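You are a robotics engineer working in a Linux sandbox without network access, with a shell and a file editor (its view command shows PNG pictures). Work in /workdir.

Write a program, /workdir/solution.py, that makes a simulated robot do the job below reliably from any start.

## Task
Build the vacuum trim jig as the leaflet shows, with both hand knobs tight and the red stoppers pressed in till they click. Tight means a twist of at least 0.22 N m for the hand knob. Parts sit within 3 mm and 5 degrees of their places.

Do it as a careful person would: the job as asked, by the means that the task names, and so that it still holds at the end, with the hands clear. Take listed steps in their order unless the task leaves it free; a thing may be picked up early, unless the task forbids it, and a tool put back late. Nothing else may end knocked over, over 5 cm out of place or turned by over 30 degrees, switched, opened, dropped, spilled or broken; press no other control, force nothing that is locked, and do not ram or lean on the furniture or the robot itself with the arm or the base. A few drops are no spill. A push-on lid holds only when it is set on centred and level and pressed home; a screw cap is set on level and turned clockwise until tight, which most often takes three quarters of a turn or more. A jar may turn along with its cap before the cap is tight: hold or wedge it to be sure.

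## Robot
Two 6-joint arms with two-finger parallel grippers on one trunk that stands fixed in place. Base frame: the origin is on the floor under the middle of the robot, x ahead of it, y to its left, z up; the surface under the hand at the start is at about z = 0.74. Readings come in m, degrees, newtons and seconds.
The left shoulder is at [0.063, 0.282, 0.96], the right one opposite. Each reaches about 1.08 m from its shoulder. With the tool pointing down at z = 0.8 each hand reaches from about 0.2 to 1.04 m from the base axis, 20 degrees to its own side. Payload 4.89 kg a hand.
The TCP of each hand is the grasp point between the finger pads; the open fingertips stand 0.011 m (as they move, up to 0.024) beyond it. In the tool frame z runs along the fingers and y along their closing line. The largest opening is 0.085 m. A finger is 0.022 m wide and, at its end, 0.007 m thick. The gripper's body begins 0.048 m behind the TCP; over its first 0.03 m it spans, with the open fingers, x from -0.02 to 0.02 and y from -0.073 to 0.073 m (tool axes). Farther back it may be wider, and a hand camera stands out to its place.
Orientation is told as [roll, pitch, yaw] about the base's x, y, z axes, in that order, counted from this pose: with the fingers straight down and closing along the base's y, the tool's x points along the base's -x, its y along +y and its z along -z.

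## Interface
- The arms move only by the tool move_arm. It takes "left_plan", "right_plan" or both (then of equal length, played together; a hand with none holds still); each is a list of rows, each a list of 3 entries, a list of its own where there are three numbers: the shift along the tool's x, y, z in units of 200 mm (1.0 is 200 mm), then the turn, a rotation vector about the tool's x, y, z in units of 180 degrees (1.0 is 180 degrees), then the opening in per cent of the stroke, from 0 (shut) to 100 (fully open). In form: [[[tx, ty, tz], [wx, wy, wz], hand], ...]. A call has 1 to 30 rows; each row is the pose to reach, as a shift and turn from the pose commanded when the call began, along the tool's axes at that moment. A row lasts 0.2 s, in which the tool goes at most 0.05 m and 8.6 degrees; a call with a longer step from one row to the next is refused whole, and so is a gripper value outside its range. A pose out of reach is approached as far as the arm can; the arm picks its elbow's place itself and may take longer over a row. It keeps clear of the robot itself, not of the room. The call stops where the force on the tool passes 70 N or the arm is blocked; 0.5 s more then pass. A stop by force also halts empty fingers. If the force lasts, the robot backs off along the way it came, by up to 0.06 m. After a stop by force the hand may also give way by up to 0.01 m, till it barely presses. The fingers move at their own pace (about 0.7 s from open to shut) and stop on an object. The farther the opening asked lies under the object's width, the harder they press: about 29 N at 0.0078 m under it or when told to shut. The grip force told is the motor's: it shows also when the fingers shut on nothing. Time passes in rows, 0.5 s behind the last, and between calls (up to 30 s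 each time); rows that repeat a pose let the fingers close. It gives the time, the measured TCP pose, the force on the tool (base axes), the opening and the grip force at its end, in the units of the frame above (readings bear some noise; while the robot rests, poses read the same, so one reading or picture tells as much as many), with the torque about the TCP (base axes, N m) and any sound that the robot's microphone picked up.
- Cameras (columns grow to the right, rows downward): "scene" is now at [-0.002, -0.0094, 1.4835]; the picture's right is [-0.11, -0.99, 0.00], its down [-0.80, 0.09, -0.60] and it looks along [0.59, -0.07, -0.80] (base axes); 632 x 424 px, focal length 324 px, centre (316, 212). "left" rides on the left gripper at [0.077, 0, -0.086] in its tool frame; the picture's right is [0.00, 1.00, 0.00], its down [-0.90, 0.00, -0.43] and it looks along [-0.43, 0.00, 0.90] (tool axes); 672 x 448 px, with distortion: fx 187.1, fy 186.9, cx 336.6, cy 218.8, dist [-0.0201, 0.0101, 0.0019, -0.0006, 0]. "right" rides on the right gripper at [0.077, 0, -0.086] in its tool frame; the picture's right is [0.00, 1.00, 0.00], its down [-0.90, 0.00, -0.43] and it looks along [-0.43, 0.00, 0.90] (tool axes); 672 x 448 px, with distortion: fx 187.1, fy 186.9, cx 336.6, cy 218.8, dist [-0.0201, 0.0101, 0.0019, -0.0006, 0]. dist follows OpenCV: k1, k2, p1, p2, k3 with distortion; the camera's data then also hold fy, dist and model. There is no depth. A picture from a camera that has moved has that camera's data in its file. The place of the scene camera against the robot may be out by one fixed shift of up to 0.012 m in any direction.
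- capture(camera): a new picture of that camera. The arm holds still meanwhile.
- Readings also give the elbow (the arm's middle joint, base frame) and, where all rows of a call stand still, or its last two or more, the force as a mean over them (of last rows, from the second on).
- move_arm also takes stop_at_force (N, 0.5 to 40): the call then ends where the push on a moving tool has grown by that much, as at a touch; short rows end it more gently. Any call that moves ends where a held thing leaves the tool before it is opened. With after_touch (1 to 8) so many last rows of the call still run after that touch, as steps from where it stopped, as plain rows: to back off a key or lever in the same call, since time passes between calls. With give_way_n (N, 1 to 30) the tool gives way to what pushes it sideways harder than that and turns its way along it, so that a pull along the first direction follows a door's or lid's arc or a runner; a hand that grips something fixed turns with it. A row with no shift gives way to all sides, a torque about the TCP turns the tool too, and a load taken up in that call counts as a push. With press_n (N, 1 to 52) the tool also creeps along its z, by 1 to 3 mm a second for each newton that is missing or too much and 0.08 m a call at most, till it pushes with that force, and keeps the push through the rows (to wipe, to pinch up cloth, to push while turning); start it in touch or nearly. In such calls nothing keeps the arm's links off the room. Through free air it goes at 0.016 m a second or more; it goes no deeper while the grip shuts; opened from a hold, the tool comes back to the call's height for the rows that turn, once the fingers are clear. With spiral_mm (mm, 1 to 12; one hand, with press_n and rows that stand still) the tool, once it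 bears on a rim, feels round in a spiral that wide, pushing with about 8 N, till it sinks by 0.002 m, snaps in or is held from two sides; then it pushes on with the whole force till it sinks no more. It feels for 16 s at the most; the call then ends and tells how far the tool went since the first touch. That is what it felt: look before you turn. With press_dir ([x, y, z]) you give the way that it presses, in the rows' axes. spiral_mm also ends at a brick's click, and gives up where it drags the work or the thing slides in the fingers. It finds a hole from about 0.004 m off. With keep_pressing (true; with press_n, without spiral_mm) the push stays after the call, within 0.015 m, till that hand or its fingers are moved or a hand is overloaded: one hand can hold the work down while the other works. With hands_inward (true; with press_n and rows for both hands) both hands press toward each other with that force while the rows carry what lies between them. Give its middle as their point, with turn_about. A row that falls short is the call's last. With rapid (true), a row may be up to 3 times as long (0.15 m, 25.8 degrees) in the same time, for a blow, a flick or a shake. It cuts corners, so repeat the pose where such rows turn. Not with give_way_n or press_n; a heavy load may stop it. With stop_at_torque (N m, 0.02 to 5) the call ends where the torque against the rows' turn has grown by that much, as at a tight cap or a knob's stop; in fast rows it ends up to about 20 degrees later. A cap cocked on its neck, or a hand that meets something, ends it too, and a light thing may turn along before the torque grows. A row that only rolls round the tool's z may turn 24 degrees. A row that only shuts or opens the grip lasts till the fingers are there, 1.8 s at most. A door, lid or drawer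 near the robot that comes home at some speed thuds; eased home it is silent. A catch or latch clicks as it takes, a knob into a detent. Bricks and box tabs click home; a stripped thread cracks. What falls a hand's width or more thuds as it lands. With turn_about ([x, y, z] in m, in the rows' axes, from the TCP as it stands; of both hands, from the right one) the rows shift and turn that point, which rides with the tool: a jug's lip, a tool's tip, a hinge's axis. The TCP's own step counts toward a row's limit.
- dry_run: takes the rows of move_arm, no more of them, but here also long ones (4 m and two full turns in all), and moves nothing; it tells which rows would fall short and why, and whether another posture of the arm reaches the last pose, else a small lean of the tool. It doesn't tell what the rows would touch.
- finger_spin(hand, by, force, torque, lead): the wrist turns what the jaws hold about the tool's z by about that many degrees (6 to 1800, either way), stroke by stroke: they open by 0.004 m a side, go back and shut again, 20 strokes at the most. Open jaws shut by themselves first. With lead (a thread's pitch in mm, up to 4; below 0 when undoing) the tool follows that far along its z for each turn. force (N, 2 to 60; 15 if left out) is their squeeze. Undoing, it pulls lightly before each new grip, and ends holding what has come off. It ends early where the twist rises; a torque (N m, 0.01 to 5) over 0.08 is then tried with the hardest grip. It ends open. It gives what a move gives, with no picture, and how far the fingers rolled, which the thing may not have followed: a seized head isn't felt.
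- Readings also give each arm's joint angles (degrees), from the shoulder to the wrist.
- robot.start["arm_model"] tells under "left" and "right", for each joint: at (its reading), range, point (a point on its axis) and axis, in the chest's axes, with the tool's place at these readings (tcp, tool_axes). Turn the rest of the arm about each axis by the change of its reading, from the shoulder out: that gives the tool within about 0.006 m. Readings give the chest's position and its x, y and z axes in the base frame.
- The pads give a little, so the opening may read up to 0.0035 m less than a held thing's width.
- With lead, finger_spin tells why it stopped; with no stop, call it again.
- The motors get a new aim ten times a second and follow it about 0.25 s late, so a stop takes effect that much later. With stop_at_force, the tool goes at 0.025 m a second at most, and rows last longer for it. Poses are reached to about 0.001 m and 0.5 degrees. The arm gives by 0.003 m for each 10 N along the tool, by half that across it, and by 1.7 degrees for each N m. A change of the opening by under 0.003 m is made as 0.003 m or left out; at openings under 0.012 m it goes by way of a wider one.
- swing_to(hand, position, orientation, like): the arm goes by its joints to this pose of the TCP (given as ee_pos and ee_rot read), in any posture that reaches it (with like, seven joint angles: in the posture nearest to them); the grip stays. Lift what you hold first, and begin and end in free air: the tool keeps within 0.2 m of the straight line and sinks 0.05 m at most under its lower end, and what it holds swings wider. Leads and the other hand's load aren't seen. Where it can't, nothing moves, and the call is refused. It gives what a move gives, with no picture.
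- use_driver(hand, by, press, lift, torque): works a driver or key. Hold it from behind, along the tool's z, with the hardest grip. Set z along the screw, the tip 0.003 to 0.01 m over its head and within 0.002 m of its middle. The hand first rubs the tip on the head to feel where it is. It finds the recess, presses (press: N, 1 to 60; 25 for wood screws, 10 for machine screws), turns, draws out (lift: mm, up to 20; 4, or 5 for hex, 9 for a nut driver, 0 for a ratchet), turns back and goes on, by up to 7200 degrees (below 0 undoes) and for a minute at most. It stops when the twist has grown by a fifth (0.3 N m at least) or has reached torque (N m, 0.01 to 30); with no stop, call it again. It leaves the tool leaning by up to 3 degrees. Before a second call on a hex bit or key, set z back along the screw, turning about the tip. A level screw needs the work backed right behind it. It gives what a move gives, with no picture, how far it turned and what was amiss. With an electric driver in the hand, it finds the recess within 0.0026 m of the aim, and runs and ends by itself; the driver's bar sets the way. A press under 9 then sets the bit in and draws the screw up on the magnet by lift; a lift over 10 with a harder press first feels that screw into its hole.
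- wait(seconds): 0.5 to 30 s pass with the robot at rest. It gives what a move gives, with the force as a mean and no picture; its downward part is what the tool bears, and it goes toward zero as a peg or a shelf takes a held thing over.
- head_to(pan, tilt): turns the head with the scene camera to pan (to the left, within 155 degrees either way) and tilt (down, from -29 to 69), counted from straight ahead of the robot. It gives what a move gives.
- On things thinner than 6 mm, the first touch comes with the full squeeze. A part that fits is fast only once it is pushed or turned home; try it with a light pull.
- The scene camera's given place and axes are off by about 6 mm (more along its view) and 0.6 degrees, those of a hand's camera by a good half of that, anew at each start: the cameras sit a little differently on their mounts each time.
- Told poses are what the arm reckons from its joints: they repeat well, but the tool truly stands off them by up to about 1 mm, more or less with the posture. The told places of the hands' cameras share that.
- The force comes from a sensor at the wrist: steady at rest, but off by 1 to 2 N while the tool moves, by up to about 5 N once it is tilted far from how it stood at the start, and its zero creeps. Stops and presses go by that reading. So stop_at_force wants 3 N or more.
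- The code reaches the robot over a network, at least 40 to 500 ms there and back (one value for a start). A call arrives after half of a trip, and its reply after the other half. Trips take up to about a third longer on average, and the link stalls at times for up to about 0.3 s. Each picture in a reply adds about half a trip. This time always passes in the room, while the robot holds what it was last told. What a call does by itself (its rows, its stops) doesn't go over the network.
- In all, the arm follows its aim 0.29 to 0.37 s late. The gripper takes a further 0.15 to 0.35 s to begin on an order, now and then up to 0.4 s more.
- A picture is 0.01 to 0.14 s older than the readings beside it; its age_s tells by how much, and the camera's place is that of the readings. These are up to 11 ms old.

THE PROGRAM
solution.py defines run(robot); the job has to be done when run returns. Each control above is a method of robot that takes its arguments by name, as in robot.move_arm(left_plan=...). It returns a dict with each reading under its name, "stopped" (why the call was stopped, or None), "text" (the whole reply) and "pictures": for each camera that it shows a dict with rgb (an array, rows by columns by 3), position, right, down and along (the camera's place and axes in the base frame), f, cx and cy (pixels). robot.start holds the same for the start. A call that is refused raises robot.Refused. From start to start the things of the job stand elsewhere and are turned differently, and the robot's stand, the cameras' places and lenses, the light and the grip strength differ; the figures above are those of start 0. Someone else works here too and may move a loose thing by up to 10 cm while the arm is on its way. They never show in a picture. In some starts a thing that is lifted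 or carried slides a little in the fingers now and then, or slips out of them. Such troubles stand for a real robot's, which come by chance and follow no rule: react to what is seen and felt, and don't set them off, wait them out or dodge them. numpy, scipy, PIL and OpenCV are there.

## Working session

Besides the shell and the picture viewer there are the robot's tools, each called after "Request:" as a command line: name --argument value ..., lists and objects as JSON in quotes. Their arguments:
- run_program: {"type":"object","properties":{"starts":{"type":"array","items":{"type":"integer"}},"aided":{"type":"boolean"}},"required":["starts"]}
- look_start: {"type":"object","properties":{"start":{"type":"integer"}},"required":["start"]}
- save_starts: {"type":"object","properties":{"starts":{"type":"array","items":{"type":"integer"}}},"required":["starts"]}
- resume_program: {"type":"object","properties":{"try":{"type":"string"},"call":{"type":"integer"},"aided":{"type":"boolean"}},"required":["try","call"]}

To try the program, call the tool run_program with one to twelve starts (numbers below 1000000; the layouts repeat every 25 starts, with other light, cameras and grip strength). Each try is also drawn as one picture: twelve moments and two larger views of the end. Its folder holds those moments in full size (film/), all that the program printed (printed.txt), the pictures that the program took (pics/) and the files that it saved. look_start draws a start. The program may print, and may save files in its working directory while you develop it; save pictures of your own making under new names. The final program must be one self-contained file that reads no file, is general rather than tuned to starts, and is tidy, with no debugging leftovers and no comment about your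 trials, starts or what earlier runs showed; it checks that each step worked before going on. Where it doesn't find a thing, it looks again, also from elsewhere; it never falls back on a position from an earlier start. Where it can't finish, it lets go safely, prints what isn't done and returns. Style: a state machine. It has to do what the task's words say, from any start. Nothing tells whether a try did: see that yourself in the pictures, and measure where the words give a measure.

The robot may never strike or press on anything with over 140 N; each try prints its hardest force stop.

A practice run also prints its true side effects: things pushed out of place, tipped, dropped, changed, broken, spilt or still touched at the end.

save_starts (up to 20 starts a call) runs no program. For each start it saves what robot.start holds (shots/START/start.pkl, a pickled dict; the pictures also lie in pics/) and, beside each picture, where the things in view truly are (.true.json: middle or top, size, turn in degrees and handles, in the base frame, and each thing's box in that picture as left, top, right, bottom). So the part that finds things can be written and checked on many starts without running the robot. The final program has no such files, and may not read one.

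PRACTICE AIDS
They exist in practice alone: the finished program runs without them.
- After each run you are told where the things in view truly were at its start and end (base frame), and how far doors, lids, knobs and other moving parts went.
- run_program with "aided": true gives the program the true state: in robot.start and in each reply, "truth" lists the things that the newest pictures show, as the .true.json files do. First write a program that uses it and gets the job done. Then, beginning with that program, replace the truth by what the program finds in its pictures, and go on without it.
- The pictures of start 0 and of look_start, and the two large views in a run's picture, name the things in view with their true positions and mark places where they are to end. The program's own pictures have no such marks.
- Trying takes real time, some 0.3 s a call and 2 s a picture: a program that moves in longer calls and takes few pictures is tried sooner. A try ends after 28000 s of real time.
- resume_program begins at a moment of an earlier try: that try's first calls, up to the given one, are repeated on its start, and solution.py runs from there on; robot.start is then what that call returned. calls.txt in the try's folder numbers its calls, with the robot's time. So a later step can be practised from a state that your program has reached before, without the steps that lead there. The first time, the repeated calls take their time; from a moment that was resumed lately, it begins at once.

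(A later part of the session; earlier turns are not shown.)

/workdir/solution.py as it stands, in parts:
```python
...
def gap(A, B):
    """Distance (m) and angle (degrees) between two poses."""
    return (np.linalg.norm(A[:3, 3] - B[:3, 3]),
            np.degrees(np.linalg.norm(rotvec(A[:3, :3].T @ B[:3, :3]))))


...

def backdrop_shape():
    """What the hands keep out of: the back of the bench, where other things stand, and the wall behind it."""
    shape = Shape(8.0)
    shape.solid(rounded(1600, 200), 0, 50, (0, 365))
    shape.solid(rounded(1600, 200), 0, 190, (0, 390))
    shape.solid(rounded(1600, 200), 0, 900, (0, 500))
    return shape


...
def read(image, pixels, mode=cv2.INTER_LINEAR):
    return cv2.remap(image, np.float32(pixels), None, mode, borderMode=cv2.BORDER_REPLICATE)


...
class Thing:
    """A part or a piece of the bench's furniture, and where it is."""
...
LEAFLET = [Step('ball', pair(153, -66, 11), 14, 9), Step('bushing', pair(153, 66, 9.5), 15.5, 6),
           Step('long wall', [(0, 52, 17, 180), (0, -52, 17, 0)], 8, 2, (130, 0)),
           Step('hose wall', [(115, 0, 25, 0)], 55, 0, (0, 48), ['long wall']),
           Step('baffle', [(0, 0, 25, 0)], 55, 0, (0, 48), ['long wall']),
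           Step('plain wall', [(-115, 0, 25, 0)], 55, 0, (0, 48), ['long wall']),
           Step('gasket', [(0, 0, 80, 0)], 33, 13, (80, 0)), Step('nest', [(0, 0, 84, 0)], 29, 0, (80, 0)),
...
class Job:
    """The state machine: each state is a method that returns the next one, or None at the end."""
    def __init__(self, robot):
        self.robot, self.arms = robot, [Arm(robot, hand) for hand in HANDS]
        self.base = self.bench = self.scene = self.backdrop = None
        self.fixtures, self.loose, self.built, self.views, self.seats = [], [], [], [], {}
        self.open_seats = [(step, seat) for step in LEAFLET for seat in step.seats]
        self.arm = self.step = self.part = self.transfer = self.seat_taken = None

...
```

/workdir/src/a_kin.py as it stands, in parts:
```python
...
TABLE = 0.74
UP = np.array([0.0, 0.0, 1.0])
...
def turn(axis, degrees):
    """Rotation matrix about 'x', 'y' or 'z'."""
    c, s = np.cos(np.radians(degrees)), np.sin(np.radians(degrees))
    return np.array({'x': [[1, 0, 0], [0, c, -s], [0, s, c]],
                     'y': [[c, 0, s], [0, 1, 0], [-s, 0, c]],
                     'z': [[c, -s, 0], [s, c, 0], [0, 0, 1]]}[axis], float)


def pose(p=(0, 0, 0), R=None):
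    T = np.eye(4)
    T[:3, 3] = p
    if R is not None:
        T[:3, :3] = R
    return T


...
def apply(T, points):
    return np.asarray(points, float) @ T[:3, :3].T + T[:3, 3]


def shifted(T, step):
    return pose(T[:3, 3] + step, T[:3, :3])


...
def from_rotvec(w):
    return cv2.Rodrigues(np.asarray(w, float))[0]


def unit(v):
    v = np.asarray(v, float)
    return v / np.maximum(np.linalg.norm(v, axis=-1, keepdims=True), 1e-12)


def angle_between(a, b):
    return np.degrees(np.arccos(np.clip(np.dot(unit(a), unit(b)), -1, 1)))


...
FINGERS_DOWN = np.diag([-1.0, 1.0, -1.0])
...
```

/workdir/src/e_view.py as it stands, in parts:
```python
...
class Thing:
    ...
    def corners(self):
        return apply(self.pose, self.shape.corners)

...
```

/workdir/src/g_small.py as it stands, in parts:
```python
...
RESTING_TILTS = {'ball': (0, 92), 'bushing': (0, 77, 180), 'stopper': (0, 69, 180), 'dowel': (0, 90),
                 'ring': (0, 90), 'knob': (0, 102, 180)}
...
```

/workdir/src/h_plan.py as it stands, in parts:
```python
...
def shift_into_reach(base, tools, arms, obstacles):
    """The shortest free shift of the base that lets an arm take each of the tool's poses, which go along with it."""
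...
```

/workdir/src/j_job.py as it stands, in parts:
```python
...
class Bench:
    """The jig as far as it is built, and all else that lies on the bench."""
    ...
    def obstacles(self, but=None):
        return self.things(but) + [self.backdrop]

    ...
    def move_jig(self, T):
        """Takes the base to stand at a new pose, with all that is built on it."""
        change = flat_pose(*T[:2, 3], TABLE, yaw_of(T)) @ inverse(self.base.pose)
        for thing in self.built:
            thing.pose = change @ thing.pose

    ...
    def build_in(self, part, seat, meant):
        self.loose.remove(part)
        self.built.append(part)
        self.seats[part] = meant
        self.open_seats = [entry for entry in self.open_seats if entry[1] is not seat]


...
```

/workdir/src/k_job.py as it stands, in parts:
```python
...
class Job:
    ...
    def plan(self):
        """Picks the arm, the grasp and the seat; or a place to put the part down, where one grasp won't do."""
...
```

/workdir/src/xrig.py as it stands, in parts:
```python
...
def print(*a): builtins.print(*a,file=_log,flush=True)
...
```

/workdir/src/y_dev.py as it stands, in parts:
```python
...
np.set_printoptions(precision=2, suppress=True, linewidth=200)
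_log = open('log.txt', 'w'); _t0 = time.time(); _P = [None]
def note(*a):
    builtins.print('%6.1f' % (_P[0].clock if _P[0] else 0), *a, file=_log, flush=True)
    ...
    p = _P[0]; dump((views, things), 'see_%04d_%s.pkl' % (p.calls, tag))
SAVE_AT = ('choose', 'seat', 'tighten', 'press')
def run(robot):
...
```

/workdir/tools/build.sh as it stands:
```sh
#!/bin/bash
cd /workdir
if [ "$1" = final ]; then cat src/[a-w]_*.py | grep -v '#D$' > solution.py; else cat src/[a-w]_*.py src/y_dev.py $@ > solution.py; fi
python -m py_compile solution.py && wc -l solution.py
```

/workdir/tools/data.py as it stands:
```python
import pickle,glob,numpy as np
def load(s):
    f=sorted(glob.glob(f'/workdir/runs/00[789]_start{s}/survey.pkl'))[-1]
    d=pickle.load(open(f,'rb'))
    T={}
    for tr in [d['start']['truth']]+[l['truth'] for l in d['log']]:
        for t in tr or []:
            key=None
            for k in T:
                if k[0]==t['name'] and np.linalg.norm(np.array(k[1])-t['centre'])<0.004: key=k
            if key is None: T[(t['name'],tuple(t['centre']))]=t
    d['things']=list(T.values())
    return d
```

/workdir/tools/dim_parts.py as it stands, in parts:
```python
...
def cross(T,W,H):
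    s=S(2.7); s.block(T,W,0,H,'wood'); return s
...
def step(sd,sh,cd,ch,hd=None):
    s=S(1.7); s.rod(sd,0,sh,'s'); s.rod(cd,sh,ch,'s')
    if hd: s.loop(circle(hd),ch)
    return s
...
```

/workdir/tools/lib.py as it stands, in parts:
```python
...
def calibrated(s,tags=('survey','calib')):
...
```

```bash
cd /workdir; cat src/e_view.py
```

```text
# ---------------------------------------------------------------- pictures

HUES = {'red': (-20, 17, 0.35), 'brown': (17, 51, 0.2), 'board': (42, 63, 0.22), 'wood': (48, 92, 0.17),
        'brass': (66, 110, 0.35), 'yellow': (68, 110, 0.38), 'green': (125, 175, 0.22)}


def ramp(value, low, high):
    return np.clip((value - low) / (high - low), 0, 1)


def likeness(colour, rgb):
    """How well pixels, scaled so that the bench is 1, agree with a material's colour: from 0 to 1."""
    red, green, blue = np.moveaxis(np.log(np.maximum(rgb, 0) + 0.08), -1, 0)
    light, depth = (red + green + blue) / 3, np.hypot(red - green, green - blue)
    if colour == 'black':
        return ramp(light, 0, -0.5) * ramp(depth + 0.25 * np.minimum(light, 0), 0.2, 0.08)
    if colour == 'steel':
        return ramp(depth + 0.15 * np.minimum(light, 0), 0.36, 0.16) * ramp(light, -1.2, -0.7)
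    if colour == 'grey':
        return ramp(depth, 0.26, 0.12)
    if colour == 'white':
        return ramp(np.minimum(np.minimum(red, green), blue), 0.05, 0.45)
    hue = np.degrees(np.arctan2(green - blue, red - green))
    low, high, least = HUES[colour]
    least = least * (1 - 0.55 * ramp(light, 0.3, 0.6))
    return ramp(hue, low - 4, low + 4) * ramp(hue, high + 4, high - 4) * ramp(depth, 0.7 * least, 1.3 * least)


def worth_of(colour, rgb, strange):
    """What pixels say for a part of a colour: much where they agree with it and nothing else explains them."""
    alike = likeness(colour, rgb)
    if colour == 'steel':
        return strange * (0.2 + 0.55 * alike * ramp(rgb.mean(-1), 0.7, 1.3)) - 0.6 * (1 - alike) * (1 - strange)
    against, favour = {'wood': (0.3, 0.05), 'black': (0.5, 0.45)}.get(colour, (0.6, 0.6))
    return favour * alike * strange - against * (1 - alike)


def edge_field(image, scale):
    """Edge strength from 0 to 1 as a vector at twice the edge normal's angle, in two channels."""
    dx, dy = (cv2.Sobel(image, cv2.CV_32F, *order, scale=1 / 8) for order in ((1, 0), (0, 1)))
    xx, yy, xy = (dx * dx).sum(-1), (dy * dy).sum(-1), (dx * dy).sum(-1)
    return np.dstack([xx - yy, 2 * xy]) / (xx + yy + scale ** 2)[..., None]


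def read(image, pixels, mode=cv2.INTER_LINEAR):
    return cv2.remap(image, np.float32(pixels), None, mode, borderMode=cv2.BORDER_REPLICATE)


def doubled(along):
    """The edge field that edges with these directions in the picture would give."""
    x, y = np.moveaxis(unit(along), -1, 0)
    return np.stack([y * y - x * x, -2 * x * y], -1)


class Camera:
    """What stays the same from picture to picture: a camera's place on its hand and its colour of the bench."""

    def __init__(self):
        self.mount = CAMERA_MOUNT.copy()
        self.white = np.full(3, 128, np.float32)

    def balance(self, views, points):
        """Takes the commonest colour at these points of the bench as neutral."""
        samples = []
        for view in views:
            pixels = view.project(points)
            samples.append(view.sample(pixels[None])[0][view.shows(pixels)] * self.white)
        samples = np.concatenate(samples) + 1
        samples = samples[samples[:, 1] > 0.5 * np.median(samples[:, 1])]
        tints = np.diff(np.log(samples), axis=1)
        tint = np.zeros(2)
        for width in (0.25, 0.2, 0.15, 0.1, 0.07, 0.05, 0.05):
            near = np.linalg.norm(tints - tint, axis=1) < width
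            tint = np.median(tints[near], axis=0) if near.any() else tint
        self.white = np.float32(np.median(samples[near] if near.any() else samples, axis=0))


class View:
    """One picture, and where it was taken from."""

    def __init__(self, picture, camera, width=None):
        self.rgb, self.camera = picture['rgb'], camera
        told = pose(picture['position'], np.array([picture[k] for k in ('right', 'down', 'along')]).T)
        told[:3, :3] = from_rotvec(rotvec(told[:3, :3]))
        self.tool = told @ inverse(CAMERA_MOUNT)
        self.focal = np.array([picture['f'], picture.get('fy', picture['f'])])
        self.centre = np.array([picture['cx'], picture['cy']])
        self.distortion = picture.get('dist', np.zeros(5))
        self.width = width
        self.known_edges = self.strange = None
        self.mask_fingers()

    @property
    def place(self):
        return self.tool @ self.camera.mount

    @property
    def eye(self):
        return self.place[:3, 3]

    @cached_property
    def smooth(self):
        return cv2.GaussianBlur(self.rgb.astype(np.float32), (0, 0), 0.6)

    def mask_fingers(self):
        hidden = np.zeros(self.rgb.shape[:2], np.uint8)
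        for corners in [] if self.width is None else finger_hulls(self.width):
            local = apply(inverse(self.camera.mount), corners)
            pixels = local[:, :2] / np.maximum(local[:, 2:], 0.004) * self.focal + self.centre
            cv2.fillConvexPoly(hidden, cv2.convexHull(np.rint(pixels).astype(np.int32)), 1)
        self.open = np.pad(cv2.dilate(hidden, np.ones((5, 5), np.uint8))[3:-3, 3:-3] == 0, 3)

    def project(self, points):
        local = apply(inverse(self.place), points)
        depth = np.maximum(local[..., 2], 0.2 * np.hypot(local[..., 0], local[..., 1]) + 1e-6)
        x, y = local[..., 0] / depth, local[..., 1] / depth
        k1, k2, p1, p2, _ = self.distortion
        r = x * x + y * y
        gain = 1 + r * (k1 + k2 * r)
        bent = np.stack([x * gain + 2 * p1 * x * y + p2 * (r + 2 * x * x),
                         y * gain + 2 * p2 * x * y + p1 * (r + 2 * y * y)], -1)
        return bent * self.focal + self.centre

    def shows(self, pixels):
        column, row = (np.clip(np.rint(pixels[..., k]), 0, self.open.shape[1 - k] - 1).astype(int) for k in (0, 1))
        return self.open[row, column]

    def sees(self, points, others=()):
        seen = self.shows(self.project(points))
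        seen[seen] = ~hidden_by(others, points[seen], self.eye)
        return seen

    def sample(self, pixels, mode=cv2.INTER_LINEAR):
        return read(self.smooth, pixels, mode) / self.camera.white

    def discounting(self, known):
        """This view, with maps of the edges that known things make and of the pixels that they don't explain."""
        view, rgb = copy(self), self.smooth / self.camera.white
        view.known_edges = np.zeros((*self.open.shape, 2), np.float32)
        usual, bare = np.zeros(self.open.shape, np.float32), self.open.copy()
        for thing in known:
            if not self.shows(self.project(apply(thing.pose, thing.shape.edges[:, :3]))).any():
                continue
            points, along, _ = visible_edges(self, thing, [t for t in known if t is not thing])
            pixels, half = self.project(points), along * thing.shape.spacing * MM / 2
            ends = np.stack([self.project(points - half), self.project(points + half)], 1)
            for (a, b), direction in zip(np.rint(ends).astype(int).tolist(), doubled(ends[:, 1] - pixels).tolist()):
                cv2.line(view.known_edges, a, b, direction, 4)
            cover = self.cover([apply(thing.pose, piece) for piece in thing.shape.pieces])
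            bare &= cv2.erode(cover, np.ones((5, 5), np.uint8)) == 0
            inside = cv2.dilate(cover, np.ones((5, 5), np.uint8)) > 0
            for colour in set(thing.shape.colours) - {None}:
                usual[inside] = np.maximum(usual[inside], likeness(colour, rgb[inside]))
            usual[self.cover([apply(thing.pose, outline) for outline in thing.shape.prints]) > 0] = 2
        light = np.log(rgb.mean(2) + 0.08)
        grey = np.float32(likeness('grey', rgb) * bare)
        level = cv2.GaussianBlur(light * grey, (0, 0), 20) / (cv2.GaussianBlur(grey, (0, 0), 20) + 1e-3)
        view.strange = np.float32(1 - np.maximum(usual, grey * ramp(np.abs(light - level + 0.04), 0.36, 0.16)))
        return view

    def cover(self, hulls):
        """A mask of the pixels that convex bodies cover."""
        mask = np.zeros(self.rgb.shape[:2], np.uint8)
        for corners in hulls:
            pixels = self.project(np.r_[corners, (corners + np.roll(corners, 1, 0)) / 2])
            cv2.fillConvexPoly(mask, cv2.convexHull(np.rint(pixels).astype(np.int32)), 1)
        return mask


class Thing:
    """A part or a piece of the bench's furniture, and where it is."""

    def __init__(self, kind, T):
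        self.kind, self.shape, self.pose = kind, SHAPES[kind], T

    @property
    def middle(self):
        return apply(self.pose, self.shape.middle)

    @property
    def corners(self):
        return apply(self.pose, self.shape.corners)

    def touches(self, point, margin):
        local = apply(inverse(self.pose), point)[:, None]
        return any(np.maximum(normals @ local - high, low - normals @ local).max() < margin
                   for normals, low, high in self.shape.solids)


def clearance(hull, poses, things, enough=0.015):
    """For each piece of a hull and each of its poses: how far it is from the things and the bench, up to enough."""
    least = np.zeros((hull.corners.shape[1], len(poses)))
    for first in range(0, len(poses), 1000):
        batch, part = poses[first:first + 1000], least[:, first:first + 1000]
        extent = hull.corners @ np.float32(batch[:, :3, :3]).transpose(2, 1, 0).reshape(3, -1)
        low, high = (bound.reshape(-1, 3, len(batch)) + batch[:, :3, 3].T for bound in (extent.min(0), extent.max(0)))
        part[:] = np.minimum(low[:, 2] - TABLE, enough)
        for thing in things:
            corners = thing.corners[..., None]
            near = ((low < corners.max(0) + enough) & (high > corners.min(0) - enough)).all(1).any(0)
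            if near.any():
                part[:, near] = np.minimum(part[:, near], thing.shape.hull.distance(hull, inverse(thing.pose) @ batch[near]))
    return least


def hidden_by(things, points, eye):
    """Whether any of the things lies between the points and the eye."""
    hidden = np.zeros(len(points), bool)
    sights = unit(points - eye)
    for thing in things:
        towards = thing.middle - eye
        near = np.flatnonzero((sights @ towards) ** 2 > towards @ towards - thing.shape.radius ** 2)
        if len(near):
            back = inverse(thing.pose)
            hidden[near] |= thing.shape.hides(apply(back, points[near]), apply(back, eye))
    return hidden


# ---------------------------------------------------------------- fitting shapes to pictures

def visible_edges(view, thing, others):
    """Points on the edges that a view shows of a thing, their directions, and the lengths they stand for."""
    T = thing.pose
    points, along, length = (a[0] for a in thing.shape.outline(apply(inverse(T), view.eye)[None]))
    points, along = apply(T, points), along @ T[:3, :3].T
    seen = length > 0
    seen[seen] = view.sees(points[seen], others)
    return points[seen], along[seen], length[seen]


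def edge_offsets(view, thing, reach, others=()):
    """Looks across each visible edge of a thing, by reach pixels, for the edge in the picture.

    Gives a row for each edge point: the point, how its offset grows as it moves (pixels per m),
    the offset, how clear the edge is there, and the length that the point stands for.
    """
    points, along, length = visible_edges(view, thing, others)
    if not len(points):
        return np.zeros((0, 9))
    pixels = view.project(points)
    rates = (view.project(points[:, None] + np.eye(3) * 1e-4) - pixels[:, None]) / 1e-4
    tangent = np.einsum('ni,nij->nj', along, rates)
    span = np.minimum(np.linalg.norm(tangent, axis=1) * length / 3, 1.5)
    tangent = unit(tangent)
    normal = tangent[:, ::-1] * (1, -1)
    span *= view.shows(pixels + 2 * normal) & view.shows(pixels - 2 * normal)
    if view.known_edges is not None:
        known = read(view.known_edges, pixels[None], cv2.INTER_NEAREST)[0]
        span *= ramp((known * doubled(tangent)).sum(1), 0.85, 0.4)
    steps = np.arange(-np.ceil(reach * 2) - 3, np.ceil(reach * 2) + 4) / 2
    line = pixels[:, None] + steps[:, None] * normal[:, None]
    before, after = (view.sample(line + side * tangent[:, None], cv2.INTER_CUBIC) for side in (-0.6, 0.6))
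    profile = (before + after) / 2
    slope = np.linalg.norm(profile[:, 2:] - profile[:, :-2], axis=2)
    skew = np.linalg.norm(after - before, axis=2)[:, 2:-2] / 1.2
    left, middle, right = slope[:, :-2], slope[:, 1:-1], slope[:, 2:]
    clear = np.maximum(middle ** 2 - 1.5 * skew ** 2, 0) / (middle ** 2 + 0.05 ** 2)
    clear *= (middle >= left) & (middle >= right)
    pick = np.arange(len(points)), (clear * middle ** 0.3 * np.exp(-(steps[2:-2] / reach) ** 2)).argmax(1)
    bend = np.maximum(2 * middle[pick] - left[pick] - right[pick], 1e-6)
    offset = steps[2:-2][pick[1]] + np.clip((right[pick] - left[pick]) / bend / 4, -0.25, 0.25)
    return np.c_[points, np.einsum('nij,nj->ni', rates, normal), offset, clear[pick], span]


def levers(rows, about):
    """How the offsets of edge points grow with a shift and a turn about a point."""
    return np.c_[rows[:, 3:6], np.cross(rows[:, :3] - about, rows[:, 3:6])]


def robust_step(J, rows, reach, prior, pull=0):
    """Least squares that lets go of stray edges; prior and pull draw the answer to where it is expected."""
    offset, step = rows[:, 6], np.zeros(J.shape[1])
    for _ in range(4):
        weight = rows[:, 7] * rows[:, 8] / (1 + ((offset - J @ step) / (0.35 * reach)) ** 2) ** 2
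        step = np.linalg.solve(J.T @ (J * weight[:, None]) + prior, J.T @ (weight * offset) + pull)
    return step


def twisted(T, twist, about):
    R = from_rotvec(twist[3:])
    return pose(R @ (T[:3, 3] - about) + about + twist[:3], R @ T[:3, :3])


def spread(shift, degrees):
    """Expected errors of a pose along and about three axes."""
    return np.r_[np.broadcast_to(shift, 3), np.radians(np.broadcast_to(degrees, 3))]


FLAT = spread((0.02, 0.02, 1e-5), (0.001, 0.001, 10))
NUDGED = spread((0.003, 0.003, 1e-5), (0.001, 0.001, 3))
FREE = spread(0.01, 20)
WIDE, NEAR = (7, 5, 3.5, 2.5, 1.8, 1.4), (3.5, 2.5, 1.8, 1.4, 1.4)


def refine(views, group, errors, reaches, others=(), axes=np.eye(3)):
    """Moves a group of things as one body till their edges lie on those in the pictures."""
    turned = np.kron(np.eye(2), axes)
    prior, total = turned @ np.diag(errors ** -2.0) @ turned.T, np.zeros(6)
    for reach in reaches:
        about = group[0].middle
        rows = np.concatenate([edge_offsets(view, thing, reach, [t for t in (*group, *others) if t is not thing])
                               for view in views for thing in group])
        step = robust_step(levers(rows, about), rows, reach, prior, -prior @ total)
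        total += step
        for thing in group:
            thing.pose = twisted(thing.pose, step, about)


def calibrate(views, things, reaches):
    """Finds where the cameras truly sit on the hands, together with things that lie flat on the bench."""
    cameras = list(dict.fromkeys(view.camera for view in views))
    prior = np.diag(np.concatenate([FLAT] * len(things) + [spread(0.006, 0.3)] * len(cameras)) ** -2.0)
    for reach in reaches:
        blocks, jacobians = [], []
        for view in views:
            for k, thing in enumerate(things):
                rows = edge_offsets(view, thing, reach, [t for t in things if t is not thing])
                J = np.zeros((len(rows), len(things) + len(cameras), 6))
                J[:, k] = levers(rows, thing.middle)
                J[:, len(things) + cameras.index(view.camera)] = (
                    -levers(rows, view.eye) @ np.kron(np.eye(2), view.place[:3, :3]))
                blocks.append(rows)
                jacobians.append(J.reshape(len(rows), len(prior)))
        steps = robust_step(np.concatenate(jacobians), np.concatenate(blocks), reach, prior).reshape(-1, 6)
        for thing, step in zip(things, steps):
            thing.pose = twisted(thing.pose, step, thing.middle)
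        for camera, step in zip(cameras, steps[len(things):]):
            camera.mount = camera.mount @ pose(step[:3], from_rotvec(step[3:]))
    for view in views:
        view.mask_fingers()


class Rating:
    """How well pictures bear out a thing at its pose: the shares of its edges and its colour that they show."""

    def __init__(self, views, thing, others=()):
        found = agreed = self.length = self.area = self.evidence = 0.0
        shape = thing.shape
        for view in views:
            rows = edge_offsets(view, thing, 1.4, others)
            pixels = view.project(rows[:, :3])
            crowd = np.exp(-((pixels[:, None] - pixels) ** 2).sum(-1) / 4) @ rows[:, 8] * 0.85
            length = rows[:, 8] / np.maximum(crowd, 1)
            found += length @ (rows[:, 7] * np.exp(-rows[:, 6] ** 2))
            self.length += length.sum()
            points = apply(thing.pose, shape.faces[:, :3])
            area = shape.showing(apply(inverse(thing.pose), view.eye)[None])[0]
            area[area > 0] *= view.sees(points[area > 0], others)
            area *= (view.focal[0] / np.linalg.norm(points - view.eye, axis=1) / 3) ** 2
            for colour in set(shape.colours[area > 0]):
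                mine = (shape.colours == colour) & (area > 0)
                pixels = view.project(points[mine])[None]
                rgb, strange = view.sample(pixels)[0], 1 if view.strange is None else read(view.strange, pixels)[0]
                agreed += area[mine] @ likeness(colour, rgb)
                self.evidence += area[mine] @ worth_of(colour, rgb, np.maximum(strange, 0))
            self.area += area.sum()
        self.edges = found / max(self.length, 1)
        self.colour = agreed / max(self.area, 1)
        self.evidence += found - 0.3 * self.length
        self.borne_out = self.edges + 0.5 * self.colour > 0.88
```

```bash
cd /workdir; sed -i "s/SAVE_AT = ('choose', 'seat', 'tighten', 'press')/SAVE_AT = ('choose', 'carry', 'tighten', 'press')/" src/y_dev.py
sed -i "s/^_log = open('log.txt', 'w'); _t0 = time.time()/_log = open('log.txt', 'w'); _t0 = time.time(); builtins.print('   0.0 began', time.ctime(), file=_log)/" src/y_dev.py
cat > src/x5.py <<'E'
STOP_AT='none'
_choose=Job.choose
def choose(self):
    if self.bench.open_seats and self.bench.open_seats[0][0].kind==STOP_AT: return None
    return _choose(self)
Job.choose=choose
def patch(job):
    def new(step): return next(s for s in LEAFLET if s.kind==step.kind)
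    def seat(step,T): return None if T is None else min(new(step).seats,key=lambda S:gap(S,T)[0])
    if not isinstance(job.bench,Bench):
        b=Bench.__new__(Bench); b.base,b.built,b.frame=job.base,job.built,job.bench
        b.loose=job.loose+[t for t in job.fixtures if t.kind=='rack']; b.fixtures=[t for t in job.fixtures if t.kind!='rack']
        b.backdrop=Thing('backdrop',b.frame); b.seats=job.seats; b.open_seats=job.open_seats
        job.bench=b; job.failure=job.seat=job.drop=job.goal=job.shelf=None; job.hints=[]; job.snags=Counter(); job.setbacks=job.trials=job.strokes=0; job.scans=1; job.views=[]
        for a in job.arms: a.shunned=[]
        for k in ('base','built','loose','fixtures','seats','open_seats','backdrop'): job.__dict__.pop(k,None)
        note([t.kind for t in b.loose],[t.kind for t in b.fixtures],[t.kind for t in b.built])
    b=job.bench
    b.open_seats=[(new(s),seat(s,T)) for s,T in b.open_seats]
    if job.step: job.seat=seat(job.step,job.seat); job.step=new(job.step)
E
tools/build.sh src/x5.py
cat > tools/lint.py <<'E'
import ast,sys,builtins
src=open(sys.argv[1]).read(); tree=ast.parse(src)
defs=set(dir(builtins)); loads={}; attrs_load=set(); attrs_def=set()
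for n in ast.walk(tree):
    if isinstance(n,(ast.FunctionDef,ast.ClassDef)): defs.add(n.name); attrs_def.add(n.name)
    elif isinstance(n,ast.Name):
        if isinstance(n.ctx,ast.Load): loads.setdefault(n.id,n.lineno)
        else: defs.add(n.id)
    elif isinstance(n,ast.arg): defs.add(n.arg)
    elif isinstance(n,ast.alias): defs.add((n.asname or n.name).split('.')[0])
    elif isinstance(n,ast.ExceptHandler) and n.name: defs.add(n.name)
    elif isinstance(n,ast.Attribute):
        (attrs_load if isinstance(n.ctx,ast.Load) else attrs_def).add(n.attr)
print('undefined',{k:v for k,v in loads.items() if k not in defs})
print('unused',sorted(d for d in (defs|attrs_def)-set(dir(builtins)) if d not in loads and d not in attrs_load))
E
python tools/lint.py solution.py; ls runs/*_start20/state_0414*
```

```text
2486 solution.py
undefined {}
unused ['_', '__getattr__', '__init__', 'persistent_id', 'persistent_load', 'pics', 'shut', 'wrap']
runs/028_start20/state_0414_697.9.pkl
runs/029_start20/state_0414_698.2.pkl
runs/032_start20/state_0414_698.2.pkl
```

```bash
cd /workdir; cat tools/t_plan.py; cat tools/t_small.py; ls view/*.pkl | head -60; tail -5 runs/028_start20/calls.txt
```

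```text
from lib import *
BAD=[]
class A:
    def __init__(s,h,st): s.hand=h; s.kinematics=Kinematics(h,st)
SEATS=[('ball',[(x,-66,11,0) for x in(-153,153)],9),('bushing',[(x,66,9.5,0) for x in(-153,153)],6),('long wall',[(0,52,17,180),(0,-52,17,0)],0),('hose wall',[(115,0,25,0)],0),('baffle',[(0,0,25,0)],0),('plain wall',[(-115,0,25,0)],0),('gasket',[(0,0,80,0)],6),('nest',[(0,0,84,0)],0),('ring',[(x,0,96,0) for x in(-80,80)],12),('knob',[(x,0,109,0) for x in(-80,80)],0),('dowel',[(x,0,100,0) for x in(-28,28)],3),('stopper',[(x,-32,87,0) for x in(-62,62)],6),('crown',[(0,0,112,0)],0)]
for s in map(int,sys.argv[1:]):
    d=calibrated(s); t0=time.time(); arms=[A(h,d['start']) for h in HANDS]; arms=[a for a in arms if np.linalg.norm((a.kinematics.shoulder-d['base'][:3,3])[:2])<0.97]
    W=[Thing(*k) for f in('big','small') for k in pickle.load(open(f'/workdir/view/{f}{s}.pkl','rb'))]; loose=list(W); line=''
    reg=Region(d['bench'],(-0.42,0.42),(-0.225,0.2))
    for kind,seats,lift in SEATS:
        seats=[d['base']@flat_pose(*np.array(x[:3])*MM,x[3]) for x in seats]
        for th in [t for t in loose if t.kind==kind]:
            for hop in range(4):
                obs=[t for t in W if t is not th]; lifts=range(0,lift+1,3) if kind!='gasket' else (4,7,10,13)
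                opts=[(i,l,S) for i,G in enumerate(seats) for l in lifts for S in symmetric(kind,shifted(G,l*MM*UP)) if S[2,2]>0]
                src=Stop(face_grasps(kind),symmetric(kind,th.pose),0,arms,obs); dst=Stop(face_grasps(kind),np.array([o[2] for o in opts]),[0.15*o[1] for o in opts],arms,obs)
                tr=Transfer(src,dst); cost=tr.cost; relay=False
                if cost>7:
                    leg,c=relay_transfer(kind,src,dst,arms,obs,reg)
                    if c<cost: tr,cost,relay=leg,c,True
                if cost>14:
                    leg=pinch_transfer(th,arms,obs,reg) if kind in SMALL else None
                    if leg and leg.cost+10<cost: tr,cost,relay=leg,leg.cost+10,True; line+=' PINCH'
                tl=lambda T:angle_between((T@tr.grasp)[:3,2],-UP)
                if cost>5.5 or hop>1: line+=' | %s %s %.1f t%.0f/%.0f'%(kind,tr.arm.hand[0],cost,tl(tr.start),tl(tr.end))+(' R%.0f>%.0f'%(angle_between(tr.start[:3,2],UP),angle_between(tr.end[:3,2],UP)) if relay else '')
                if not np.isfinite(cost): BAD.append((s,th.kind,th.pose.copy(),[(t.kind,t.pose.copy()) for t in obs])); pickle.dump(BAD,open('/workdir/view/bad%d.pkl'%(s%2),'wb')); line+=' src %.1f dst %.1f'%(src.cost.min(),dst.cost.min()); th.pose=seats.pop(0); break
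                if relay: th.pose=tr.end if 'PINCH' not in line[-45:] or kind!='knob' else pose(tr.end[:3,3],turn('z',40)@turn('x',102)); th.pose=th.pose if th.kind not in('stopper','bushing') or abs(th.pose[2,2])>0.1 else th.pose@pose(R=aligning(UP,unit(UP+0.3*th.pose[2,:3]))); th.pose=shifted(th.pose,(TABLE-th.corners[:,2].min())*UP); continue
                th.pose=seats.pop(opts[tr.choice][0]); break
    print(s,'%.0fs'%(time.time()-t0),line,flush=True)
from lib import *
for s in map(int,sys.argv[1:]):
    d=calibrated(s); t0=time.time(); V=d['views']; reg=Region(d['bench'],(-0.52,0.52),(-0.275,0.25)); out=[]
    known=[Thing(*k) for k in pickle.load(open(f'/workdir/view/big{s}.pkl','rb'))]
    F=find_small(V,SMALL*2,known,reg); t=time.time()-t0; line=''; V=[v.discounting(known) for v in V]
    for kind in SMALL:
        line+=' | '+kind[:2]
        for th in F:
            if th.kind!=kind: continue
            g=Guess(views_of(V,th.middle,4,known),th,known); err=truth_err(d,th); tilt=angle_between(th.pose[:3,2],UP)
            line+=' %.0f'%g.worth+('/%.0f'%tilt if tilt>1 else '')+('?' if err[0]>8 else '!%.0f'%err[0] if err[0]>2.2 else '')+('t%.0f'%err[2] if err[0]<8 and abs(err[2])>3 else '')
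    miss=[t['name'] for t in d['things'] if NAMES.get(t['name']) in SMALL and not any(np.linalg.norm(th.middle-t['centre'])<0.006 for th in F)]
    print(s,'%.0fs'%t,len(F),line,miss or '',flush=True); pickle.dump([(t.kind,t.pose) for t in F],open(f'/workdir/view/small{s}.pkl','wb'))
view/bad0.pkl
view/bad1.pkl
view/big0.pkl
view/big1.pkl
view/big10.pkl
view/big11.pkl
view/big12.pkl
view/big13.pkl
view/big14.pkl
view/big15.pkl
view/big16.pkl
view/big17.pkl
view/big18.pkl
view/big19.pkl
view/big2.pkl
view/big20.pkl
view/big21.pkl
view/big22.pkl
view/big23.pkl
view/big24.pkl
view/big3.pkl
view/big4.pkl
view/big5.pkl
view/big6.pkl
view/big7.pkl
view/big8.pkl
view/big9.pkl
view/col.pkl
view/mounts.pkl
view/small0.pkl
view/small1.pkl
view/small10.pkl
view/small11.pkl
view/small12.pkl
view/small13.pkl
view/small14.pkl
view/small15.pkl
view/small16.pkl
view/small17.pkl
view/small18.pkl
view/small19.pkl
view/small2.pkl
view/small20.pkl
view/small21.pkl
view/small22.pkl
view/small23.pkl
view/small24.pkl
view/small3.pkl
view/small4.pkl
view/small5.pkl
view/small6.pkl
view/small7.pkl
view/small8.pkl
view/small9.pkl
424 720.1 s move_arm
425 722.5 s move_arm
426 725.0 s move_arm
427 726.2 s move_arm
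428 726.6 s capture
```

```bash
cd /workdir; cat tools/lib.py | head -50; cat > tools/t_plan.py <<'E'
from lib import *
import lib
class R:
    Refused=KeyError
def make(s):
    d=calibrated(s); r=R(); r.start=d['start']; job=Job(r)
    job.arms=[a for a in job.arms if np.linalg.norm((a.kinematics.shoulder-d['base'][:3,3])[:2])<0.97]
    W=[Thing(*k) for f in('big','small') for k in pickle.load(open(f'/workdir/view/{f}{s}.pkl','rb'))]
    b=Bench.__new__(Bench); b.base=next(t for t in W if t.kind=='base'); b.built=[b.base]; b.frame=d['bench']; b.backdrop=Thing('backdrop',b.frame)
    b.fixtures=[t for t in W if t.kind in('leaflet','rest')]; b.loose=[t for t in W if t.kind not in('base','leaflet','rest')]; b.seats={}
    b.open_seats=[(step, seat) for step in LEAFLET for seat in step.seats]; job.bench=b
    return job
if __name__=='__main__':
  for s in map(int,sys.argv[1:]):
    job=make(s); b=job.bench; t0=time.time(); line=''; hop=0; slow=0
    while b.open_seats:
        step=job.step=b.open_seats[0][0]; mine=[t for t in b.loose if t.kind==step.kind]
        if not mine: line+=' | no '+step.kind; b.open_seats.pop(0); continue
        th=job.part=min(mine,key=lambda t:job.snags[t]); t1=time.time(); job.setbacks=0; job.failure=None
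        nxt=job.plan(); tr=job.transfer; slow=max(slow,time.time()-t1); kind=th.kind
        tl=lambda T:angle_between((T@tr.grasp)[:3,2],-UP)
        relay=job.seat is None
        if tr.cost>5.5 or relay: line+=' | %s %s %.1f t%.0f/%.0f'%(kind,tr.arm.hand[0],tr.cost,tl(tr.start),tl(tr.end))+(' R%.0f>%.0f'%(angle_between(tr.start[:3,2],UP),angle_between(tr.end[:3,2],UP)) if relay else '')
        if nxt!=job.fetch or hop>4:
            line+=' BAD'
            if job.snags[th]<2 and len(mine)>1 and hop<=4: continue
            job.seat=b.open_seats[0][1]; th.pose=b.base.pose@job.seat; b.build_in(th,job.seat,job.seat); hop=0; continue
        if relay:
            hop+=1; th.pose=tr.end; tilt=angle_between(th.pose[:3,2],UP); want=min(RESTING_TILTS.get(kind,(0,)),key=lambda t:abs(t-tilt))
            if abs(want-tilt)>3:
                line+=' falls%d'%want
                if kind=='knob': th.pose=pose(th.pose[:3,3],turn('z',40)@turn('x',want))
                else: ax=unit(np.cross(UP,th.pose[:3,2])); th.pose=pose(th.pose[:3,3],from_rotvec(ax*np.radians(want-tilt))@th.pose[:3,:3])
            th.pose=shifted(th.pose,(TABLE-th.corners[:,2].min())*UP); continue
        hop=0; th.pose=shifted(tr.end,-job.drop*UP); b.build_in(th,job.seat,job.seat)
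        if kind=='nest':
            tools=[pose(apply(b.base.pose, seat[:3, 3] + 0.055 * UP), FINGERS_DOWN) for st, seat in b.open_seats if st.kind == 'knob']
            sh=shift_into_reach(b.base,tools,job.arms,[t for t in job.obstacles() if t not in b.built])
            if sh.any(): line+=' | shift %.0f'%(np.linalg.norm(sh)*1e3); b.move_jig(shifted(b.base.pose,sh))
    print(s,'%.0fs/%.0f'%(time.time()-t0,slow),line,flush=True)
E
export OMP_NUM_THREADS=1 OPENBLAS_NUM_THREADS=1; cd tools; timeout 500 python t_plan.py 20 3
```

```text
import sys,glob,pickle,time
sys.path.insert(0,'/workdir/tools')
for _f in sorted(glob.glob('/workdir/src/[a-w]_*.py')): exec(compile(open(_f).read(),_f,'exec'))
from data import load
def note(*a): pass
np.set_printoptions(precision=2,suppress=True,linewidth=170)
def draw(view,things,scale=2,crop=None,colour=(0,255,0),mask=False,occl=True):
    im=view.rgb.copy()
    if mask: im[view.open==0]=im[view.open==0]//2+np.array([0,0,100],np.uint8)
    x0,y0,x1,y1=crop or (0,0,im.shape[1],im.shape[0])
    im=cv2.warpAffine(im,np.array([[scale,0,(0.5-x0)*scale-0.5],[0,scale,(0.5-y0)*scale-0.5]],float),(int((x1-x0)*scale),int((y1-y0)*scale)),flags=cv2.INTER_CUBIC)
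    for i,(shape,T) in enumerate([(t.shape,t.pose) for t in things]):
        p,a,l=(q[0] for q in shape.outline(apply(inverse(T),view.eye)[None]))
        P=apply(T,p[l>0])
        if occl: P=P[~hidden_by(things[:i]+things[i+1:],P,view.eye)]
        uv=view.project(P); uv=uv[view.shows(uv)]
        for u in (uv+0.5-(x0,y0))*scale-0.5: cv2.circle(im,(int(round(u[0])),int(round(u[1]))),0 if scale<3 else 1,colour,-1)
    return im
def sheet(ims,cols,f='/workdir/view/a.png'):
    h=max(i.shape[0] for i in ims); w=max(i.shape[1] for i in ims)
    W=np.zeros((h*((len(ims)+cols-1)//cols),w*cols,3),np.uint8)
    for k,i in enumerate(ims): W[k//cols*h:k//cols*h+i.shape[0],k%cols*w:k%cols*w+i.shape[1]]=i
    cv2.imwrite(f,W[...,::-1])
def label(im,t,row=0):
    cv2.putText(im,str(t),(2,12+12*row),0,0.42,(0,0,0),3); cv2.putText(im,str(t),(2,12+12*row),0,0.42,(255,255,0),1); return im
def truth_base(d):
    b=[t for t in d['things'] if t['name']=='jig base'][0]; return flat_pose(*b['centre'][:2],TABLE,b['yaw'])
def calibrated(s,tags=('survey','calib')):
    d=load(s); M=pickle.load(open('/workdir/view/mounts.pkl','rb')); cams={h:Camera() for h in HANDS}; vs=[]
    for h in HANDS:
        if (s,h) in M: cams[h].mount=M[s,h]
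    vs=[View(l['pic'],cams[l['cam']],0.0853) for l in d['log'] if l['tag'] in tags]
    d['views']=vs; d['cams']=cams; d['base']=M[s,'baseleft']; d['bench']=d['base']@flat_pose(0,0,0,180*(s==3))
    for c in cams.values():
        if any(v.camera is c for v in vs): c.balance([v for v in vs if v.camera is c],Region(d['bench'],(-.45,.45),(-.26,.2)).points(0.02).reshape(-1,3))
    return d
def crop_at(v,P,mm=32,px=160):
    uv=v.project(np.array(P)); 
    if not v.shows(uv): return None
    r=np.linalg.norm(v.eye-P); z=unit(np.array(P)-v.eye); x=unit(np.cross(z,UP+1e-6)); y=np.cross(z,x)
    g=(np.arange(px)-px/2+0.5)/px*2*mm*1e-3
    X=np.array(P)+g[None,:,None]*x+g[:,None,None]*y
    return cv2.remap(v.rgb,np.float32(v.project(X)),None,cv2.INTER_CUBIC)
NAMES={'jig base':'base','small parts board':'rack','long wall':'long wall','plain end wall':'plain wall','holed baffle':'baffle','hose end wall':'hose wall','fiber gasket':'gasket','resin nest':'nest','crown block':'crown','tooling ball':'ball','hand knob':'knob','flanged bushing':'bushing','port stopper':'stopper','spacer ring':'ring','dowel pin':'dowel'}
def truth_poses(d):
    out=[]
    for t in d['things']:
        if t['name'] in NAMES and t['tilt']==0:
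            T=flat_pose(*t['centre'][:2],t['foot_top_z'][0],t['yaw'])
            if t['name']=='hose end wall': T=T@pose((-0.011,0,0))
20 30s/5  | knob r 5.5 t57/45 R102>0
3 79s/16  | long wall l 1.5 t20/20 R0>0 | gasket l inf t50/50 BAD | knob r 2.7 t12/12 R88>102 | knob r 5.5 t57/45 R102>0 | knob l 0.0 t0/0 R102>102 | knob l 0.0 t0/0 R102>102 | knob l 0.0 t0/0 R102>102 | knob l 0.0 t0/0 R102>102 | knob l 0.0 t0/0 R102>102 | knob l 0.0 t0/0 R102>102 BAD | stopper r 6.7 t45/45 R180>90 falls69
```

```bash
cd /workdir/tools; export OMP_NUM_THREADS=1 OPENBLAS_NUM_THREADS=1; nohup python t_plan.py 0 1 2 4 5 6 7 8 9 10 11 12 13 14 15 16 17 18 19 21 22 23 24 > /tmp/plan.txt 2>&1 &
sleep 1
```

```text
(no output)
```

Request:
resume_program --try "028_start20" --call 414

```text
start 20: the program ran to its end; ended at 1230 s after 214 calls; force stops 0; side effects: none; picture: runs/035_start20/film.png
truly, at the start (base frame, m): jig base middle [0.503, 0.15, 0.797], turned -90.0 degrees; long wall middle [0.49, 0.442, 0.771], turned 3.0 degrees; long wall middle [0.52, 0.375, 0.771], turned -4.0 degrees; plain end wall middle [0.333, -0.188, 0.767], turned 107.0 degrees; holed baffle middle [0.582, -0.138, 0.767], turned 68.0 degrees; hose end wall middle [0.402, -0.098, 0.767], turned 178.0 degrees; fiber gasket middle [0.463, 0.556, 0.756], turned 5.0 degrees; resin nest middle [0.499, -0.329, 0.754], turned 169.0 degrees; crown block middle [0.322, -0.098, 0.751], turned -82.0 degrees; dowel pin middle [0.263, 0.09, 0.757], turned 152.0 degrees; spacer ring middle [0.294, 0.445, 0.745], turned 26.0 degrees; tooling ball middle [0.267, 0.249, 0.76], turned -90.0 degrees; flanged bushing middle [0.264, -0.051, 0.752], turned 170.0 degrees; dowel pin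 middle [0.277, 0.322, 0.757], turned -113.0 degrees; spacer ring middle [0.325, 0.336, 0.745], turned -86.0 degrees; tooling ball middle [0.354, 0.393, 0.76], turned -143.0 degrees
truly, at the end (base frame, m): jig base middle [0.504, 0.152, 0.797], turned -90.0 degrees; long wall middle [0.452, 0.152, 0.788], turned -90.0 degrees; resin nest middle [0.504, 0.152, 0.838], turned -90.0 degrees; crown block middle [0.504, 0.153, 0.863], turned -90.0 degrees; dowel pin middle [0.504, 0.18, 0.853], turned 91.0 degrees; spacer ring middle [0.504, 0.232, 0.841], turned -2.0 degrees; tooling ball middle [0.438, 0.305, 0.771], turned -91.0 degrees; flanged bushing middle [0.57, -0.001, 0.762], turned -153.0 degrees; dowel pin middle [0.504, 0.124, 0.853], turned -117.0 degrees; spacer ring middle [0.504, 0.072, 0.841], turned 4.0 degrees; tooling ball middle [0.437, -0.001, 0.771], turned 159.0 degrees; hand knob middle [0.504, 0.232, 0.861], turned -178.0 degrees; port stopper middle [0.472, 0.214, 0.837], turned -43.0 degrees; hand knob middle [0.504, 0.072, 0.861], turned -81.0 degrees; port stopper middle [0.472, 0.09, 0.837], turned -156.0 degrees
```

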